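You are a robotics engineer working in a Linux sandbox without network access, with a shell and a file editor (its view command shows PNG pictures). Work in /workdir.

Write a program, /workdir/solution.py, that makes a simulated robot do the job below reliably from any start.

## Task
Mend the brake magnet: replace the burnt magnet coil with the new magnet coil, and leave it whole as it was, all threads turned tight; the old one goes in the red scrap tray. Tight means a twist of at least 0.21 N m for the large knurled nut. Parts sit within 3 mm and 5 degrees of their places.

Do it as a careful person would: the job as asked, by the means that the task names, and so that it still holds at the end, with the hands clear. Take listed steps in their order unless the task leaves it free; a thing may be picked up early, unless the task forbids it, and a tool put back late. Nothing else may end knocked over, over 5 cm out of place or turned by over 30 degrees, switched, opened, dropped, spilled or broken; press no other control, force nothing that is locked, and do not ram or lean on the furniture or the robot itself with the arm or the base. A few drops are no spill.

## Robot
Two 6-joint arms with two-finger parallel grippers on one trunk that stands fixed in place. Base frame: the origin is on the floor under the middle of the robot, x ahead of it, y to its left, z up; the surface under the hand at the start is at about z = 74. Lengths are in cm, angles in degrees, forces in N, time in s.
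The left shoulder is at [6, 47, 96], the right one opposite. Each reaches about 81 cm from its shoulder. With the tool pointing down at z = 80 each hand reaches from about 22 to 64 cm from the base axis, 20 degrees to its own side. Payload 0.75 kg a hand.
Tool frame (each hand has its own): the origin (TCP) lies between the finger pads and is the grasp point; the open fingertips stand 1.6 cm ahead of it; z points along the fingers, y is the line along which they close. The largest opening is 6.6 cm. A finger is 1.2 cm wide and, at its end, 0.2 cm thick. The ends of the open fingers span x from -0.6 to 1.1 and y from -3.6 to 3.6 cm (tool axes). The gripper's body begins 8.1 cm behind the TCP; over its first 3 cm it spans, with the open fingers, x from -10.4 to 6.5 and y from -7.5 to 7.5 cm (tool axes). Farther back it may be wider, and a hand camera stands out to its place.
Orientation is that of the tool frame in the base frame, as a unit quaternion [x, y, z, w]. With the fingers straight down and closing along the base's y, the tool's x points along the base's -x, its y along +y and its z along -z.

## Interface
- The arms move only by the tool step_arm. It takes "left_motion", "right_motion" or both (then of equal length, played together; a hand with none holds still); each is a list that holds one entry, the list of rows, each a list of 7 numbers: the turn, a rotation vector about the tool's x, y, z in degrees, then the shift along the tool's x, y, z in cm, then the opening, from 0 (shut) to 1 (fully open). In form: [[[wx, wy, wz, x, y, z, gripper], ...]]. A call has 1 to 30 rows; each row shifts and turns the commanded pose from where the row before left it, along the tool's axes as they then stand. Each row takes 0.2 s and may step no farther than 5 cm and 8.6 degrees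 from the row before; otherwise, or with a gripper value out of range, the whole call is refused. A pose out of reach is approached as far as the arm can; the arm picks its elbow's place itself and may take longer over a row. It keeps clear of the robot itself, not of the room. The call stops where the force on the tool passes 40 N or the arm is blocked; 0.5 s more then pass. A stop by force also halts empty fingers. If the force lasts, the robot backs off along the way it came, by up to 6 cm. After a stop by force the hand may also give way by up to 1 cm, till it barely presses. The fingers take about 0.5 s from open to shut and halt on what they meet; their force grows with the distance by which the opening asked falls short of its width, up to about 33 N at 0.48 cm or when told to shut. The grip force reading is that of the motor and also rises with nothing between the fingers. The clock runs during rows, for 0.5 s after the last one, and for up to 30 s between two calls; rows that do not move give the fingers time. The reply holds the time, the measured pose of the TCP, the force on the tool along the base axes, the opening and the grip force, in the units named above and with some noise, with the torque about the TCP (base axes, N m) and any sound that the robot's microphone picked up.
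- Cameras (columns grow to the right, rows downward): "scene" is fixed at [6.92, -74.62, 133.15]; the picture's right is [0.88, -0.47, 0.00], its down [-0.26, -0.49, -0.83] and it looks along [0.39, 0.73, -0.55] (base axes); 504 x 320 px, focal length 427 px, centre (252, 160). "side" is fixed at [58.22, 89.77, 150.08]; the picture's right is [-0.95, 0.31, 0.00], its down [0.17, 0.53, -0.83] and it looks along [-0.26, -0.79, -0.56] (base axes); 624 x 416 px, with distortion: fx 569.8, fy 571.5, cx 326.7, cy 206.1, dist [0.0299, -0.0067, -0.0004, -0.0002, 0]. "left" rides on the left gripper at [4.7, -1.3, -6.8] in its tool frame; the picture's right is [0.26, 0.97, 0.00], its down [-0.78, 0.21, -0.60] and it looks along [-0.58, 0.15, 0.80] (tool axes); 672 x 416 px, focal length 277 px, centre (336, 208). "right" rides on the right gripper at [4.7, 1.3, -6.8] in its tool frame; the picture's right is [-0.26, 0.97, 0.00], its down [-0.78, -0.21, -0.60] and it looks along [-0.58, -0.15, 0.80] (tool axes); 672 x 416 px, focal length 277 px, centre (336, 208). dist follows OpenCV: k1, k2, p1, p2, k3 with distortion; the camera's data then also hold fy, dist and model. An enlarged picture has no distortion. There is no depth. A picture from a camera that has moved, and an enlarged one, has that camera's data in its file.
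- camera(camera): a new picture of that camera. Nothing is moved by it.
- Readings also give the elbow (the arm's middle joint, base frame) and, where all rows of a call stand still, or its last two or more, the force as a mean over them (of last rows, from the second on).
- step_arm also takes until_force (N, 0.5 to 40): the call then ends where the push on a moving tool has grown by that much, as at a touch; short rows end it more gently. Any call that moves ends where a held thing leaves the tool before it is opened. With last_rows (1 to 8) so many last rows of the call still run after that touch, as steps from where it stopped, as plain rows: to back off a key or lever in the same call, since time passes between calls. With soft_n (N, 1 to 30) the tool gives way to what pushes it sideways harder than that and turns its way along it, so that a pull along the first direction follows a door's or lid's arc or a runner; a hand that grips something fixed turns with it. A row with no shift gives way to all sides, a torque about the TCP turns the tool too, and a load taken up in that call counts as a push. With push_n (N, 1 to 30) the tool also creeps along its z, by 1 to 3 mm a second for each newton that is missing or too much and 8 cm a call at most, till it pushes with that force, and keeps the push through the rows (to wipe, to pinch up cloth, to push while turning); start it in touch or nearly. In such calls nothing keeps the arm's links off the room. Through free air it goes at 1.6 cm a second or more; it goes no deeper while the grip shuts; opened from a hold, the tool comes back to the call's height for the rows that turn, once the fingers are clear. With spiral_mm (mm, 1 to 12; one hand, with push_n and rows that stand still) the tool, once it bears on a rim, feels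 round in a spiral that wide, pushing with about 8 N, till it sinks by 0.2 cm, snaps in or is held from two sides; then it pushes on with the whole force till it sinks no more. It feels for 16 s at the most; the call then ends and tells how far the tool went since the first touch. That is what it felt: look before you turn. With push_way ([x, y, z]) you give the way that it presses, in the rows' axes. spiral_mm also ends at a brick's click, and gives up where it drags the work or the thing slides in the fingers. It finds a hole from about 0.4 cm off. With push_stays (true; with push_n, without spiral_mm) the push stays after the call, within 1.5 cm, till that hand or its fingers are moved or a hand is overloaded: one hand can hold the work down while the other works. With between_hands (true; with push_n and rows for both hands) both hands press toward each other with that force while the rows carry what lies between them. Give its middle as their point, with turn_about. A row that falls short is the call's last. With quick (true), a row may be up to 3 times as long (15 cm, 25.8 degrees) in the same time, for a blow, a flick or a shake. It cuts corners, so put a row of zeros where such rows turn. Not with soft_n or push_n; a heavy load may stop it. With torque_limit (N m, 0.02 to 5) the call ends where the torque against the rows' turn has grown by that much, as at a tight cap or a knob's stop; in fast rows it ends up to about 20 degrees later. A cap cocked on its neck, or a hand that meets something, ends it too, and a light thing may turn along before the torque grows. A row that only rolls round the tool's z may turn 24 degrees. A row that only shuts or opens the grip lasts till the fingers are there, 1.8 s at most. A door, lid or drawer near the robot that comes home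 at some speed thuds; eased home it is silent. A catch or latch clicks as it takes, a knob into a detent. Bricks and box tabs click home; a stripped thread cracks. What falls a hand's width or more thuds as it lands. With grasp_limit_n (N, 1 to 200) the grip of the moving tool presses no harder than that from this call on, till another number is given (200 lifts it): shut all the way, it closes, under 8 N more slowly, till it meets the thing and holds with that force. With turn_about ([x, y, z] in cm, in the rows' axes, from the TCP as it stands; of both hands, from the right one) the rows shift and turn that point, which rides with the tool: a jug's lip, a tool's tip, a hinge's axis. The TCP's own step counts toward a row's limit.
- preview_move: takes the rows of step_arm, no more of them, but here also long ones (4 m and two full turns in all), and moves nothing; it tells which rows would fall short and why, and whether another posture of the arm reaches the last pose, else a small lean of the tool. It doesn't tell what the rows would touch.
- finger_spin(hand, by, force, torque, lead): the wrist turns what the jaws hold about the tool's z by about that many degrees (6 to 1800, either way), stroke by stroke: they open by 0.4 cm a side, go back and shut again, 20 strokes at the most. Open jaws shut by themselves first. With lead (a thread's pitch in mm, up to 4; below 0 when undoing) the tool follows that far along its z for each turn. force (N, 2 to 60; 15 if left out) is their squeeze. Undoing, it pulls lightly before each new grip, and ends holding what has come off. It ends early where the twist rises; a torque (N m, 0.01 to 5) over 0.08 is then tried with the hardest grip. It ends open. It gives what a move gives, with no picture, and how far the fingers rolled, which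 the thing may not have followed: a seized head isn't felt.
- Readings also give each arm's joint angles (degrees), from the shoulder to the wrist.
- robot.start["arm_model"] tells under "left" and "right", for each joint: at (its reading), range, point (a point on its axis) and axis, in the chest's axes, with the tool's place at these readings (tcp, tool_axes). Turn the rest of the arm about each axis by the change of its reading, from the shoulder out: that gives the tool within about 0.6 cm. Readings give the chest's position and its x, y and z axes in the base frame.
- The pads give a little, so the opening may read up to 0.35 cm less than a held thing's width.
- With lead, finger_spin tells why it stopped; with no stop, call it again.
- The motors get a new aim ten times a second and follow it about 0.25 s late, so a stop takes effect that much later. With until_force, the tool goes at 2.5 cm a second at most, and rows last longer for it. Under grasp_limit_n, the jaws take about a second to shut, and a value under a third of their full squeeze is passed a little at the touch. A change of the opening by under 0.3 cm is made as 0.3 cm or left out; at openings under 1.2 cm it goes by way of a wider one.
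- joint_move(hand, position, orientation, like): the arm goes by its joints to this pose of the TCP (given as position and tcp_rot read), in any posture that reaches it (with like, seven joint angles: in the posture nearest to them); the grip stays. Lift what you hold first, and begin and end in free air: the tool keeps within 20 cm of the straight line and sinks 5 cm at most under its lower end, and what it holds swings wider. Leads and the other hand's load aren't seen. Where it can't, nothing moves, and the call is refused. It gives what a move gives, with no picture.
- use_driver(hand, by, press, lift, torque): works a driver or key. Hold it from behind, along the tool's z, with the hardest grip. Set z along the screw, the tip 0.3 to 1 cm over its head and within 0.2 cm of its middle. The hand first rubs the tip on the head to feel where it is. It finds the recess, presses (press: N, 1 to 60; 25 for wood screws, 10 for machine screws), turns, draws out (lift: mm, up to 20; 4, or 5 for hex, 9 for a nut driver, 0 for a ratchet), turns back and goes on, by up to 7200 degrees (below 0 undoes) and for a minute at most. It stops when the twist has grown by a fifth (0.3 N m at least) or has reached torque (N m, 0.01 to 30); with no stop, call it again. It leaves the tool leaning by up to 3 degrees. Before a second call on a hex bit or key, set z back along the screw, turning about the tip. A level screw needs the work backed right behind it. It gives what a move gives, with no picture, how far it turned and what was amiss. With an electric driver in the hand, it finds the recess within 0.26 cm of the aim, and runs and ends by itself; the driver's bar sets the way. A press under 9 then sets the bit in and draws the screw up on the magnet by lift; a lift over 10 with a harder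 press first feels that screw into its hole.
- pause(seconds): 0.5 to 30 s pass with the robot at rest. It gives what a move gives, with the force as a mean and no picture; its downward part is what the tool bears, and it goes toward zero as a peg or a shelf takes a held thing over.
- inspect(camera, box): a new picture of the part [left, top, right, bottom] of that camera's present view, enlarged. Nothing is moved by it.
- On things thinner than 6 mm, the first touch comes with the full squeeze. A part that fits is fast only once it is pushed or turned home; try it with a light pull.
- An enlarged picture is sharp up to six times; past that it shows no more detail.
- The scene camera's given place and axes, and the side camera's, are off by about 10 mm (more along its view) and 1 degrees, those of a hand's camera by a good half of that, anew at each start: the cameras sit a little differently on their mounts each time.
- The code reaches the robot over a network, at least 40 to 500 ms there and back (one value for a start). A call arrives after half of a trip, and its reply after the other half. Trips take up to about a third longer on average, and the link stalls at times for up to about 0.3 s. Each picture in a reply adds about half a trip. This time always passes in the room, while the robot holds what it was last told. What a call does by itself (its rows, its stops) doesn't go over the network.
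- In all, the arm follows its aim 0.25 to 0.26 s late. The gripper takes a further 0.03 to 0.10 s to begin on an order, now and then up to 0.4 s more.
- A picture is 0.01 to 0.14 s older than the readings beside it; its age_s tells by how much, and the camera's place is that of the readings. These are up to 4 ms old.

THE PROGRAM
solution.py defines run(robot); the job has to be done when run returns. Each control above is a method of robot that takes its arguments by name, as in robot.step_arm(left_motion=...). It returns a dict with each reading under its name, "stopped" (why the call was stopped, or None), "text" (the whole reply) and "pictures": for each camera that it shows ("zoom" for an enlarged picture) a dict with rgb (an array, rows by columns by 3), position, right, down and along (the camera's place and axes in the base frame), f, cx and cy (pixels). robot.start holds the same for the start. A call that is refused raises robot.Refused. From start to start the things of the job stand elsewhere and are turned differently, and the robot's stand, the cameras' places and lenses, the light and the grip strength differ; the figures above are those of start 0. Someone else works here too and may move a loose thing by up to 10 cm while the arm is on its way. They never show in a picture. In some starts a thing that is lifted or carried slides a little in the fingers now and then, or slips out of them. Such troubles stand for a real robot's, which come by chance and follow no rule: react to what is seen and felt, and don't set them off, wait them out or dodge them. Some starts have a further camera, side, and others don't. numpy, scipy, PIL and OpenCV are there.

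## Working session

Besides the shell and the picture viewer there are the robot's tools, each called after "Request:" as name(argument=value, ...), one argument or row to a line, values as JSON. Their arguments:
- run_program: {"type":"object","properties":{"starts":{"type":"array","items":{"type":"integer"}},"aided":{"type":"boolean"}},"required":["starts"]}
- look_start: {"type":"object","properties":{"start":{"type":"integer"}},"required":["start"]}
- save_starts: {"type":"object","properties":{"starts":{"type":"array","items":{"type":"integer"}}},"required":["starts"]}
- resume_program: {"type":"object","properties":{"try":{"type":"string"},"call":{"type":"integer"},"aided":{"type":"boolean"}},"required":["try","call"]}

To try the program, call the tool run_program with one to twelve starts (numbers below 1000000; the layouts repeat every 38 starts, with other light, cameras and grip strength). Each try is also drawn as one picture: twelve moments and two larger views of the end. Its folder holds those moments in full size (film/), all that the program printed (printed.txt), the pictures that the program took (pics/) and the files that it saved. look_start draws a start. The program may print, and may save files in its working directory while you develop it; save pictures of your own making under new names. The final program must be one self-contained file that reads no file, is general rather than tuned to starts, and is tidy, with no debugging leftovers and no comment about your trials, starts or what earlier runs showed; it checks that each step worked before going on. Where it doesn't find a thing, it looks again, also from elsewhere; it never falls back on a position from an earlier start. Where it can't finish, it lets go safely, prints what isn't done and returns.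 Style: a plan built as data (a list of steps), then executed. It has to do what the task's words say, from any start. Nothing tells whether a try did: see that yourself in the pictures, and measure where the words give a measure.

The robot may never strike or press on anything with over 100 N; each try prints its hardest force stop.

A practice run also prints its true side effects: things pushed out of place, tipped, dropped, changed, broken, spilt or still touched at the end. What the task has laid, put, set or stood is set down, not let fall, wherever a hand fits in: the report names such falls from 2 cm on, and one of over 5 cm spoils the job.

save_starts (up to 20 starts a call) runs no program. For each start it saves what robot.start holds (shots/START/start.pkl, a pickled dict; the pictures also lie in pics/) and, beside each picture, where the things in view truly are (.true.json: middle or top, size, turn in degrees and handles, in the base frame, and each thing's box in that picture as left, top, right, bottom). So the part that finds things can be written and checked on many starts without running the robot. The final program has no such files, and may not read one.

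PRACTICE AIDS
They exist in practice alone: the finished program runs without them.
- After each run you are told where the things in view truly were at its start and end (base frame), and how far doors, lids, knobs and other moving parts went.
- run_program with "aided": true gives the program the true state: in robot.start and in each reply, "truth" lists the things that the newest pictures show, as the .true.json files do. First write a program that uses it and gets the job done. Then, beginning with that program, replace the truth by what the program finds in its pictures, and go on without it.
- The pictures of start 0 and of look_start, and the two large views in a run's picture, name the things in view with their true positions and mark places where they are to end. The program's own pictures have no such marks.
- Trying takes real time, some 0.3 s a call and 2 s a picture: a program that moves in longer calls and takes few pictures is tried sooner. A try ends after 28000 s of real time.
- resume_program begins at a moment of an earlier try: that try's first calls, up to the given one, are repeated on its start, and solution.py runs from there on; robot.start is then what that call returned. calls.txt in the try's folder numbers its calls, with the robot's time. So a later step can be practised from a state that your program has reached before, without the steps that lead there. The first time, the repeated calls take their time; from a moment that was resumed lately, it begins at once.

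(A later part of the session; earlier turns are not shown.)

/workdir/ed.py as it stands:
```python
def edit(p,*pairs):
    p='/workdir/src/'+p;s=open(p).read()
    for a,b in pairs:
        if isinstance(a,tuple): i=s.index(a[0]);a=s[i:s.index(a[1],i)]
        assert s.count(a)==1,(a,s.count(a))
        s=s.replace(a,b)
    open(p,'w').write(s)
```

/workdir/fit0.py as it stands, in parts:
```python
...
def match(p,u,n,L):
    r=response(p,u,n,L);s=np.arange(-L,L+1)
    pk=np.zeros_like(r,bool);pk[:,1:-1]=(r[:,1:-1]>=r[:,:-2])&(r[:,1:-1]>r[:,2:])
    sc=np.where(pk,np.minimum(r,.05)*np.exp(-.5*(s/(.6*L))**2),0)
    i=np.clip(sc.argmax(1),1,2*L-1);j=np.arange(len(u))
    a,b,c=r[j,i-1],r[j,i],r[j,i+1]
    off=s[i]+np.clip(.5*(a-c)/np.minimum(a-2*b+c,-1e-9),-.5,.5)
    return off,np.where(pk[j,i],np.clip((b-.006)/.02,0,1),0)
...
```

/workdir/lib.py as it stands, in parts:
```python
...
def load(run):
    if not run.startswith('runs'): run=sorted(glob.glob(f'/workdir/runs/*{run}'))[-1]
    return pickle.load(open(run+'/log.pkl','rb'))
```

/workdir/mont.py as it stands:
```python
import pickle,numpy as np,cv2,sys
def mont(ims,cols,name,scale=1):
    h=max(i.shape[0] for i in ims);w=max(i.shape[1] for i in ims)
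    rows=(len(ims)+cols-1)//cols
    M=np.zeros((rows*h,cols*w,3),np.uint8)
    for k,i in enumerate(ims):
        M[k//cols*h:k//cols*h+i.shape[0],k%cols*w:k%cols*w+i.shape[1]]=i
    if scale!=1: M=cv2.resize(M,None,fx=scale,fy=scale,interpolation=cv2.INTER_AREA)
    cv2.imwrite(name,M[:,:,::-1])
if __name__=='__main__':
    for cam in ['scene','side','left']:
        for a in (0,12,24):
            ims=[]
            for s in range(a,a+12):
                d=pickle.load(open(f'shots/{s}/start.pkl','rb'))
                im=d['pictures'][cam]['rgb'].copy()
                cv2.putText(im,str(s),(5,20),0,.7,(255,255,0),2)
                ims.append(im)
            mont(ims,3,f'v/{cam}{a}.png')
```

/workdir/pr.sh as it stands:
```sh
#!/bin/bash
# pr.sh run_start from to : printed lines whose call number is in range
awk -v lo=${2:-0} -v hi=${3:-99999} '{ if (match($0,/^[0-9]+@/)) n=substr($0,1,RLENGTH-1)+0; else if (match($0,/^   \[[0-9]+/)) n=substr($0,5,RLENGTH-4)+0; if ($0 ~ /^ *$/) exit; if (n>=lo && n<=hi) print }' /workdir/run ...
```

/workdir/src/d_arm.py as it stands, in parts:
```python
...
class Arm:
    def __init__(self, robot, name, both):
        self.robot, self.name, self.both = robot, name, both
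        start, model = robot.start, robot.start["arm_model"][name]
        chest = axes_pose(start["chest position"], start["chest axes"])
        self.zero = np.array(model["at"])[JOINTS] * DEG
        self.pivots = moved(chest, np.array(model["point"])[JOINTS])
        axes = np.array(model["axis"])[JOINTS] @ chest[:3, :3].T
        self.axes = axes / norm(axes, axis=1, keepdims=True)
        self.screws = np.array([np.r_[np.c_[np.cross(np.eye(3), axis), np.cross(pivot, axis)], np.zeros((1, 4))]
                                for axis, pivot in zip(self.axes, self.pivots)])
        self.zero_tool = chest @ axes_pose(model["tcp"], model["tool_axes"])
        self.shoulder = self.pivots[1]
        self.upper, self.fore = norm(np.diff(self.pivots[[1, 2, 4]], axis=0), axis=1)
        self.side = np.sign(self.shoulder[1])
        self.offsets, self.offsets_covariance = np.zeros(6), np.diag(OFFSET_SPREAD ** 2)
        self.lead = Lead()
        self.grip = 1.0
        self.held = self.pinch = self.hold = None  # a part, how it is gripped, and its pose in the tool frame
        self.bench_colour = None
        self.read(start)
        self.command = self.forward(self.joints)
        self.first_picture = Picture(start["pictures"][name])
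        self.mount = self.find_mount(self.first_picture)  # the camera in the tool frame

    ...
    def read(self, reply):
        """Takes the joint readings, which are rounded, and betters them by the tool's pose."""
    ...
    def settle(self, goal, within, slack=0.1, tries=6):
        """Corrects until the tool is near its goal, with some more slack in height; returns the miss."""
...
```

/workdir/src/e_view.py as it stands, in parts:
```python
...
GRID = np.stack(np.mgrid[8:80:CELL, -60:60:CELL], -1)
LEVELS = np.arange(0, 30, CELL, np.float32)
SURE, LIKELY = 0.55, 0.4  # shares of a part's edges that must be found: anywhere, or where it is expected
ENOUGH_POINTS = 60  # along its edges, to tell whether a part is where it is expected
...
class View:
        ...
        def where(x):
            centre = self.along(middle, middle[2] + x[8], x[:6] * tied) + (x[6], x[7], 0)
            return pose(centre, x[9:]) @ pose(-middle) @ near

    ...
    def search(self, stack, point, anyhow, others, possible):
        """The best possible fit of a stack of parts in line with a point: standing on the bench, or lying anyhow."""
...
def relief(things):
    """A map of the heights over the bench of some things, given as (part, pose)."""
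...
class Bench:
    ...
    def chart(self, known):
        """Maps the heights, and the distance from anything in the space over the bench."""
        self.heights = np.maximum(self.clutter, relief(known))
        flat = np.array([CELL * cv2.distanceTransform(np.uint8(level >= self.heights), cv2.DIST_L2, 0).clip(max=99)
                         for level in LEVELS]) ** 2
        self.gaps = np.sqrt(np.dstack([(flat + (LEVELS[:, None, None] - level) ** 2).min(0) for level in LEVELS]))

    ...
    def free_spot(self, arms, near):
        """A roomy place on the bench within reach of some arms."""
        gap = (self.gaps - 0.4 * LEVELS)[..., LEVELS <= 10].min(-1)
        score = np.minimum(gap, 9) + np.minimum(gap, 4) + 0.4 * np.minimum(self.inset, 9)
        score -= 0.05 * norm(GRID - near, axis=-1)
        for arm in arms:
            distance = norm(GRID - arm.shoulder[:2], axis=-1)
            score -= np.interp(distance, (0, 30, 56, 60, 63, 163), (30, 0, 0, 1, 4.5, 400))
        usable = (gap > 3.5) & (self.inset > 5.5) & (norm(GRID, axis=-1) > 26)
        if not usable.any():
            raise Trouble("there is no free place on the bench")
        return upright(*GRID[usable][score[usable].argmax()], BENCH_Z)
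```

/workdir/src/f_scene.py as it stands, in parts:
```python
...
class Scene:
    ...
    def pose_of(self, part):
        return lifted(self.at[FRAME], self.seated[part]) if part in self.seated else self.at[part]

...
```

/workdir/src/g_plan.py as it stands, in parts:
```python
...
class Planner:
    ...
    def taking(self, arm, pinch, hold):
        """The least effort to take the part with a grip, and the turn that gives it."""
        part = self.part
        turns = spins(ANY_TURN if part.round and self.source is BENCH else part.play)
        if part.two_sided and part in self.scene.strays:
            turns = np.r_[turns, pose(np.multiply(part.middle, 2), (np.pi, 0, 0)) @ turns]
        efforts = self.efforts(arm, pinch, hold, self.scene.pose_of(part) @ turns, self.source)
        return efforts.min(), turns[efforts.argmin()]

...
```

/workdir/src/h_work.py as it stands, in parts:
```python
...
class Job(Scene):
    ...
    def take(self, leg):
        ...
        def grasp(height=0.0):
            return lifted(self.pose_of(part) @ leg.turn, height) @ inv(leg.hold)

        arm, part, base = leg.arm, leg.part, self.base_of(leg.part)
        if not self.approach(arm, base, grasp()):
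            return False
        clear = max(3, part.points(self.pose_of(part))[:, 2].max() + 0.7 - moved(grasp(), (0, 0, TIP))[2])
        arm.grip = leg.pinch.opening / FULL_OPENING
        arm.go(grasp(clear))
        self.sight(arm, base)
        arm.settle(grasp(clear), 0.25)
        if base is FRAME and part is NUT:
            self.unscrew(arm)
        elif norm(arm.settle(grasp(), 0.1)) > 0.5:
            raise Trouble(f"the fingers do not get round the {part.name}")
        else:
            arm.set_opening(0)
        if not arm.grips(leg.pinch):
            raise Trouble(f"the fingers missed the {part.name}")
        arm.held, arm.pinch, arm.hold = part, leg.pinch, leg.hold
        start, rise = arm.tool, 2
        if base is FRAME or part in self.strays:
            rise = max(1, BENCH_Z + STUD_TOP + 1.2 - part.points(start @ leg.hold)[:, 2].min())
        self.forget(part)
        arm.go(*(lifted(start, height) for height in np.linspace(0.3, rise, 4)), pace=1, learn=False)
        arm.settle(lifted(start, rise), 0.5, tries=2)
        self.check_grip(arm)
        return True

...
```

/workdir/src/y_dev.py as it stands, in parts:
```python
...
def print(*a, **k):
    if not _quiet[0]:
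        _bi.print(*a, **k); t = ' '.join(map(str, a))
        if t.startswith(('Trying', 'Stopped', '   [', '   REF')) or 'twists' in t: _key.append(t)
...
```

```bash
cd /workdir && python3 - <<'E'
from ed import edit
edit('d_arm.py',
('''        self.bench_colour = None
''','''        self.missed = []  # tool poses at which it has failed to take the part in hand
        self.bench_colour = None
'''))
edit('e_view.py',
('''SURE, LIKELY = 0.55''','''DECK = 10.0 * (GRID[..., 0] < 19.75)  # heights of the robot's own platform over the bench
SURE, LIKELY = 0.55'''),
('self.heights = np.maximum(self.clutter, relief(known))','self.heights = np.max([DECK, self.clutter, relief(known)], 0)'),
('''        """A roomy place on the bench within reach of some arms."""''','''        """A roomy place on the bench within reach of some arms; the middle is kept for handing over."""'''),
('''        score -= 0.05 * norm(GRID - near, axis=-1)
''','''        score -= 0.05 * norm(GRID - near, axis=-1) + (len(arms) == 1) * np.interp(abs(GRID[..., 1]), (8, 18), (4, 0))
'''),
('''(30, 0, 0, 1, 4.5, 400))
''','''(30, 0, 0, 1, 4.5, 400))
            score -= sum(5 * (norm(GRID - tool[:2, 3], axis=-1) < 5) for tool in arm.missed)
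'''),
('''(gap > 3.5) & (self.inset > 5.5) & (norm(GRID, axis=-1) > 26)''','''(gap > 3.5) & (self.inset > 5.5)'''))
edit('g_plan.py',
('''        efforts = self.efforts(arm, pinch, hold, self.scene.pose_of(part) @ turns, self.source)
        return''','''        poses = self.scene.pose_of(part) @ turns
        efforts = self.efforts(arm, pinch, hold, poses, self.source)
        for tool in arm.missed:
            off = poses @ inv(hold) - tool
            efforts += (norm(off[:, :3, 3], axis=1) < 4) * np.where(norm(off[:, :3, :3], axis=(1, 2)) < 0.7, 20, 6)
        return'''))
edit('h_work.py',
('''        arm.settle(grasp(clear), 0.25)
        if base''','''        arm.missed.append(grasp())
        arm.settle(grasp(clear), 0.25)
        if base'''),
('''        arm.held, arm.pinch, arm.hold = part, leg.pinch, leg.hold
''','''        arm.held, arm.pinch, arm.hold = part, leg.pinch, leg.hold
        for each in self.arms:
            each.missed.clear()
'''))
E
ls -d runs/03[134]*/log.pkl | wc -l; (python3 t30.py 034_start57 034_start38 034_start39 034_start50 034_start51 034_start52 034_start53 034_start54 033_start85 033_start40 033_start41 033_start42 033_start43 033_start45 033_start46 033_start48 2>&1 | sed -e 's/|.*\]; k/ k/' | cut -c1-250)
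```

```text
22
034_start57 58s True  k:l L0 e0+0 36,50; y:l L-7 e1+1 44,46; b:l L0 e0+0; n:r L0 e0+0 33,-6; n:l L-28 e4+5; y:l L-7 e1+1; k:l L0 e0+0 6s
034_start38 64s True  k:r L0 e0+0 37,-22; y:r L0 e1+0 40,-48; b:l L-28 e10+5 28,8; b:l L8 e1+1; n:r L0 e0+1; y:r L0 e0+1; k:r L0 e0+0 7s
034_start39 49s True  k:r L0 e0+0 36,-19; y:r L0 e1+0 58,-30; b:l L-28 e6+5; n:r L0 e0+0; y:r L0 e0+1; k:r L0 e0+0 3s
034_start50 45s True  k:l L0 e0+5 44,23; y:l L0 e1+1 48,54; b:l L0 e1+0; n:r L0 e0+0 36,-3; n:l L-14 e3+2; y:l L0 e1+1; k:l L0 e5+0 6s
034_start51 46s True  k:l L0 e0+0 40,45; y:l L0 e1+0 52,46; b:l L0 e0+0; n:r L0 e1+0 32,-6; n:l L-28 e4+5; y:l L0 e0+1; k:l L0 e0+0 6s
034_start52 48s True  k:l L0 e0+0 37,50; y:l L0 e0+1 47,50; b:l L0 e0+0; n:r L0 e0+0 36,-5; n:l L-28 e4+5; y:l L0 e1+0; k:l L0 e0+0 6s
034_start53 49s True  k:l L0 e0+0 42,50; y:l L0 e0+1 30,17; b:l L0 e0+0; n:r L0 e1+0 33,-6; n:l L-21 e3+2; y:l L0 e1+0; k:l L0 e0+0 5s
034_start54 55s True  k:r L0 e0+0 32,-30; y:r L0 e1+0 36,-52; b:r L0 e1+1 31,2; b:l L0 e0+0; n:r L0 e0+1; y:r L0 e0+1; k:r L0 e0+0 6s
033_start85 52s True  k:r L0 e0+0 32,-18; y:r L-7 e1+0 44,-23; b:r L-7 e2+1 30,-8; b:l L30 e9+4; n:l L0 e0+0 31,8; n:r L-28 e5+4; y:r L-7 e0+1; k:r L0 e0+0 8s
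033_start40 49s True  k:r L0 e0+0 46,-37; y:r L0 e1+0 36,-44; b:r L-21 e3+9 34,6; b:l L0 e0+0; n:r L0 e0+0; y:r L0 e0+1; k:r L0 e0+0 5s
033_start41 52s True  k:r L0 e0+0 36,-38; y:r L0 e1+0 48,-40; b:r L-7 e1+2 32,3; b:l L0 e0+0; n:r L-7 e2+1; y:r L0 e0+1; k:r L0 e0+0 5s
033_start42 42s True  k:l L0 e0+0 34,22; y:l L0 e1+0 36,52; b:l L0 e1+0; n:r L-15 e1+2 38,1; n:l L-7 e1+1; y:l L0 e0+1; k:l L0 e0+0 5s
033_start43 50s True  k:l L0 e1+0 41,44; y:l L-7 e1+0 53,45; b:l L-14 e1+1; n:r L0 e0+0 36,-5; n:l L-28 e4+4; y:l L-7 e0+1; k:l L0 e0+1 5s
033_start45 51s True  k:r L0 e0+0 48,-35; y:r L0 e1+0 37,-40; b:r L-28 e5+5 31,8; b:l L0 e0+0; n:r L-7 e1+2; y:r L0 e0+1; k:r L0 e0+0 6s
033_start46 46s True  k:l L0 e3+0 50,44; y:l L-7 e1+2 38,45; b:l L-14 e2+1; n:r L0 e0+0 32,-8; n:l L-28 e6+4; y:l L-7 e2+1; k:l L0 e0+3 6s
033_start48 55s True  k:r L0 e0+0 34,-34; y:r L0 e0+0 44,-42; b:r L-21 e3+4 32,6; b:l L0 e0+0; n:r L0 e2+0; y:r L0 e0+0; k:r L0 e0+0 4s
```

```bash
cd /workdir && cat > t61.py <<'E'
import glob,pickle,re,sys,numpy as np
for d in sorted(sum([glob.glob(f'runs/{p}*') for p in sys.argv[1:]],[])):
    try: txt=open(d+'/printed.txt').read().split('\n')
    except Exception: continue
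    if not any('held thing left' in l for l in txt): continue
    log=pickle.load(open(d+'/log.pkl','rb'));part=None
    for n,l in enumerate(txt):
        if not l.strip() and len(l)>100: break
        m=re.search(r'===== (.*?) >',l)
        if m: part=m[1]
        m=re.match(r'   \[(\d+) step_arm.*\((\w+) hand\): the held thing left',l)
        if m:
            r=log[int(m[1])][2];p=r[m[2]+'_position']
            nxt=next((x for x in txt[n:] if f'spot {part}' in x and 'True' in x.split(' m')[0]),'')
            t=re.search(r'T\[(.*?)\] (\S+) (\S+)',nxt)
            if t:
                c=np.array(eval(t[1]));print(d[5:],m[1],part,p,'->',c,'tilt',t[3],'moved %.1f'%np.linalg.norm((c-p)[:2]),'found after',int(nxt.split('@')[0])-int(m[1]))
            else: print(d[5:],m[1],part,p,'not found')
E
python3 t61.py 029 030 031 033 034
```

```text
029_start11 182 knurled nut [38.76, 43.58, 90.93] -> [38.  44.7 75. ] tilt 0 moved 1.4 found after 5
029_start24 46 knurled nut [41.72, 11.26, 90.53] -> [41.4 22.1 75. ] tilt 180 moved 10.8 found after 7
030_start24 195 knurled nut [36.09, 52.61, 78.26] -> [35.8 52.7 75. ] tilt 0 moved 0.3 found after 5
031_start47 317 knurled nut [42.05, -3.34, 87.63] -> [42.  -3.  84.2] tilt 0 moved 0.3 found after 7
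031_start56 152 yoke plate [47.25, -36.64, 88.96] -> [ 47.3 -36.7  74.5] tilt 0 moved 0.1 found after 5
033_start45 55 knurled nut [43.51, -7.55, 91.11] -> [ 43.6 -25.7  75.5] tilt 90 moved 18.2 found after 7
033_start46 58 knurled nut [39.63, 6.98, 90.9] -> [35.7  8.6 75. ] tilt 180 moved 4.3 found after 7
033_start46 93 yoke plate [39.75, 44.92, 80.2] -> [39.9 44.7 74.5] tilt 0 moved 0.3 found after 5
034_start38 64 yoke plate [38.39, -6.04, 86.42] -> [38.2 -5.2 81.8] tilt 0 moved 0.9 found after 7
034_start38 140 new coil [39.32, -16.78, 91.39] -> [ 42.7 -18.9  76.6] tilt 90 moved 4.0 found after 7
034_start38 157 new coil [35.24, -33.65, 83.02] -> [ 35.2 -31.3  76.5] tilt 180 moved 2.4 found after 5
034_start50 100 new coil [43.47, -14.31, 91.25] -> [ 44.1 -16.   76.5] tilt 0 moved 1.8 found after 5
034_start50 166 yoke plate [42.81, 3.65, 91.67] -> [42.4  5.9 74.5] tilt 0 moved 2.3 found after 5
034_start57 86 burnt coil [36.37, 11.1, 86.99] -> [36.1 10.9 78.7] tilt 0 moved 0.3 found after 8
```

```bash
cd /workdir && ./pr.sh 034_start38 125 200 150 | grep -E "new coil|Trying" | cut -c1-150; ls runs/034_start38/pics | sed -n 30,80p | grep png | tr '\n' ' '
```

```text
126@269 confirm new coil r False m0.04/0.00/224 [ 36.09 -34.8   76.51] y0.0 t0 T[39.4, -27.3, 76.5] 130.0 0
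Trying again: the new coil is not where it was
131@274 spot new coil r True m0.65/0.65/206 [ 38.81 -28.44  76.51] y0.0 t0 T[39.4, -27.3, 76.5] 130.0 0
131@274 next_leg ===== new coil > magnet frame right pinch 0 lean -0 turn 90 efforts 1.2 0.6 tilt 0 
133@281 confirm new coil r True m0.67/0.67/228 [ 39.37 -28.29  76.51] y-0.0 t0 T[39.4, -27.3, 76.5] 130.0 0
135@283 confirm new coil r True m0.46/0.46/226 [ 39.64 -28.17  76.51] y-0.0 t0 T[39.4, -27.3, 76.5] 130.0 0
Trying again: stopped in row 11 (right hand): the held thing left the tool
147@300 spot new coil r True m0.60/0.60/255 [ 43.3  -19.4   76.59] y152.4 t90 STRAY False T[42.7, -18.9, 76.6] 64.0 90
147@300 next_leg ===== new coil > bench right pinch 0 lean 45 turn 180 efforts 16.3 10.0 tilt 12 [ 35.5 -33. ]
149@308 confirm new coil r True m0.60/0.60/260 [ 43.35 -19.59  76.59] y151.7 t90 STRAY False T[42.7, -18.9, 76.6] 64.0 90
151@310 confirm new coil r True m0.57/0.57/232 [ 43.47 -19.54  76.59] y151.9 t90 STRAY False T[42.7, -18.9, 76.6] 64.0 90
Trying again: stopped in row 23 (right hand): the held thing left the tool
162@330 spot new coil r True m0.73/0.73/241 [ 35.77 -31.65  76.51] y-0.0 t0 T[35.2, -31.3, 76.5] 149.0 180
162@330 next_leg ===== new coil > magnet frame right pinch 0 lean -0 turn 45 efforts 0.3 0.6 tilt 0 
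164@335 confirm new coil r True m0.82/0.82/222 [ 35.95 -31.6   76.51] y-0.0 t0 T[35.2, -31.3, 76.5] 149.0 180
166@337 confirm new coil r True m0.59/0.59/225 [ 36.01 -31.58  76.51] y-0.0 t0 T[35.2, -31.3, 76.5] 149.0 180
Done: fit the new coil
067_zoom.png 072_zoom.png 075_right.png 077_zoom.png 086_right.png 088_right.png 089_zoom.png 092_right.png 094_zoom.png 101_zoom.png 106_zoom.png 109_right.png 111_zoom.png 119_zoom.png 124_zoom.png 128_left.png 130_zoom.png 138_left.png 140_zoom.png 145_zoom.png 149_right.png 151_zoom.png 155_right.png 156_zoom.png 159_right.png 161_zoom.png 
```

```bash
cd /workdir && python3 - <<'E'
import pickle,numpy as np,cv2
from mont import mont
log=pickle.load(open('runs/034_start38/log.pkl','rb'))
ims=[]
for i in (131,135,147,151,162,166):
    p=list(log[i][2]['pictures'].values())[0];im=np.array(p['rgb']).copy();cv2.putText(im,str(i),(5,25),0,.8,(255,255,0),2);ims.append(im)
mont(ims,2,'v/a.png',1)
E
python3 - <<'E'
import json
t=json.load(open('/workdir/shots/0/pics/000_scene.true.json')) if False else None
import glob
f=glob.glob('/workdir/shots/0/**/*.true.json',recursive=True)[0]
t=json.load(open(f));t=t if isinstance(t,list) else t.get('things',t)
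for x in t: print(json.dumps(x)[:420])
E
```

```text
{"name": "brake magnet frame", "centre": [36.7, -4.9, 78.7], "size": [13.0, 11.0, 9.5], "yaw": -99.0, "tilt": 0, "foot_top_z": [74.0, 83.5], "box": [259, 221, 315, 272]}
{"name": "new magnet coil", "centre": [35.1, -34.6, 76.5], "size": [5.1, 5.1, 5.0], "yaw": 129.0, "tilt": 0, "foot_top_z": [74.0, 79.0], "box": [252, 160, 274, 188]}
{"name": "yoke plate", "centre": [38.2, -5.2, 81.8], "size": [4.0, 7.5, 1.1], "yaw": -99.0, "tilt": 0, "foot_top_z": [81.3, 82.4], "box": [259, 214, 296, 231]}
{"name": "large knurled nut", "centre": [36.7, -4.9, 83.4], "size": [3.2, 3.0, 2.0], "yaw": -99.0, "tilt": 0, "foot_top_z": [82.4, 84.4], "box": [276, 207, 292, 223]}
{"name": "burnt magnet coil", "centre": [36.7, -4.9, 78.7], "size": [5.1, 5.1, 5.0], "yaw": -99.0, "tilt": 0, "foot_top_z": [76.2, 81.2], "box": [274, 220, 298, 251]}
{"name": "scrap", "top": [39.5, 17.0, 74.4], "size": [14.4, 12.4], "yaw": -90.0}
{"name": "leaflet", "centre": [55.3, -17.5, 87.3], "size": [42.0, 19.3, 26.5], "yaw": -90.0, "tilt": 0, "foot_top_z": [74.0, 100.5], "box": [140, 91, 253, 305]}
{"name": "red scrap tray", "centre": [39.5, 17.0, 75.5], "size": [15.0, 13.0, 3.0], "yaw": -90.0, "tilt": 0, "foot_top_z": [74.0, 77.0], "box": [258, 280, 347, 361]}
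```

View /workdir/v/a.png

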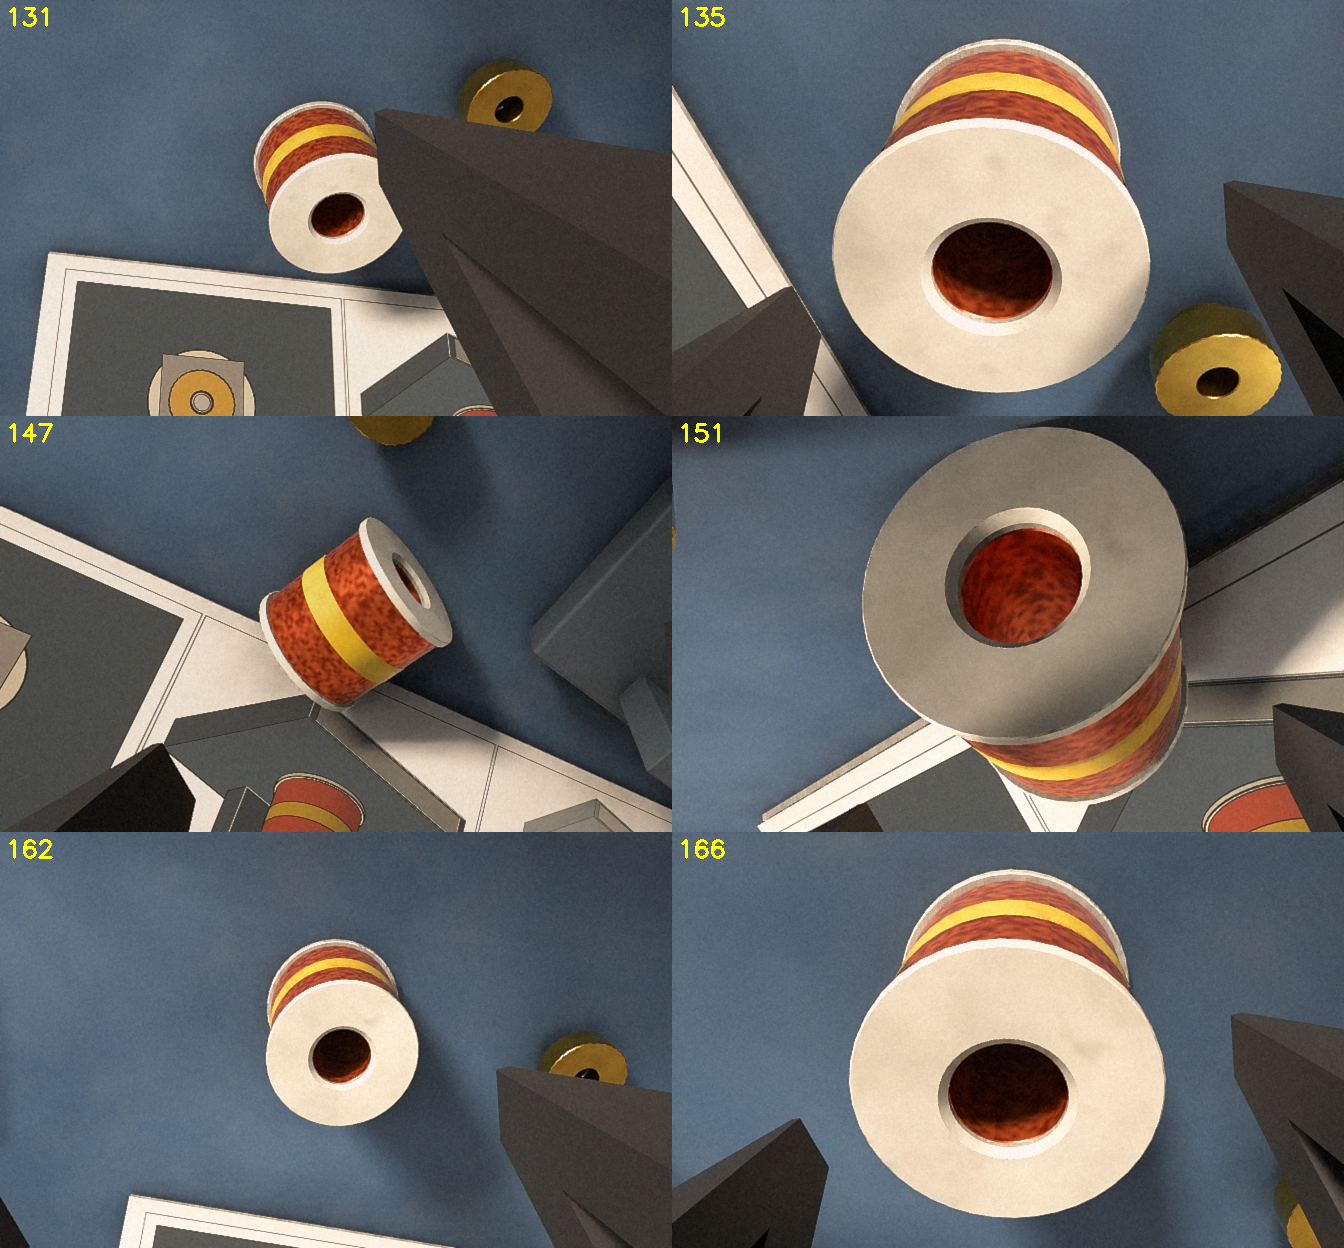

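```bash
cd /workdir; ls; wc -l src/*.py; cat build.sh
```

```text
__pycache__
build.sh
cl.py
d1.pkl
d11.pkl
d2.pkl
d27.pkl
d34.pkl
d4.pkl
d9.pkl
e0.py
e1.py
e2.py
e3.py
e4.py
e5.py
ed.py
exlib.py
exp
fit0.py
jl.py
jt.py
kin.py
lib.py
m2.py
mont.py
mounts.pkl
nut_029_start24.pkl
nut_029_start35.pkl
nut_029_start37.pkl
ov.py
pics
pl1.pkl
pl2.pkl
pr.sh
rec_017_start3.pkl
rec_018_start0.pkl
rp.py
runs
shots
smoke.py
solution.py
src
src_023
src_024
src_027
src_031
start0
t1.py
t10.py
t11.py
t12.py
t13.py
t14.py
t2.py
t22.py
t23.py
t24.py
t25.py
t26.py
t27.py
t28.py
t29.py
t3.py
t30.py
t31.py
t32.py
t33.py
t34.py
t35.py
t4.py
t40.py
t41.py
t42.py
t43.py
t44.py
t45.py
t46.py
t47.py
t48.py
t49.py
t5.py
t50.py
t51.py
t52.py
t53.py
t54.py
t55.py
t56.py
t57.py
t58.py
t59.py
t6.py
t60.py
t61.py
t7.py
t8.py
t9.py
tab.py
v
   93 src/a_base.py
  177 src/b_parts.py
  158 src/c_vision.py
  302 src/d_arm.py
  204 src/e_view.py
  207 src/f_scene.py
  111 src/g_plan.py
  275 src/h_work.py
   94 src/y_dev.py
 1621 total
#!/bin/bash
cd /workdir
case "$1" in
 final) cat src/[a-h]_*.py > solution.py;;
 dev) cat src/[a-h]_*.py src/y_dev.py > solution.py;;
 *) cat src/[a-h]_*.py "$1" src/y_dev.py > solution.py;;
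esac
python3 -m py_compile solution.py
```

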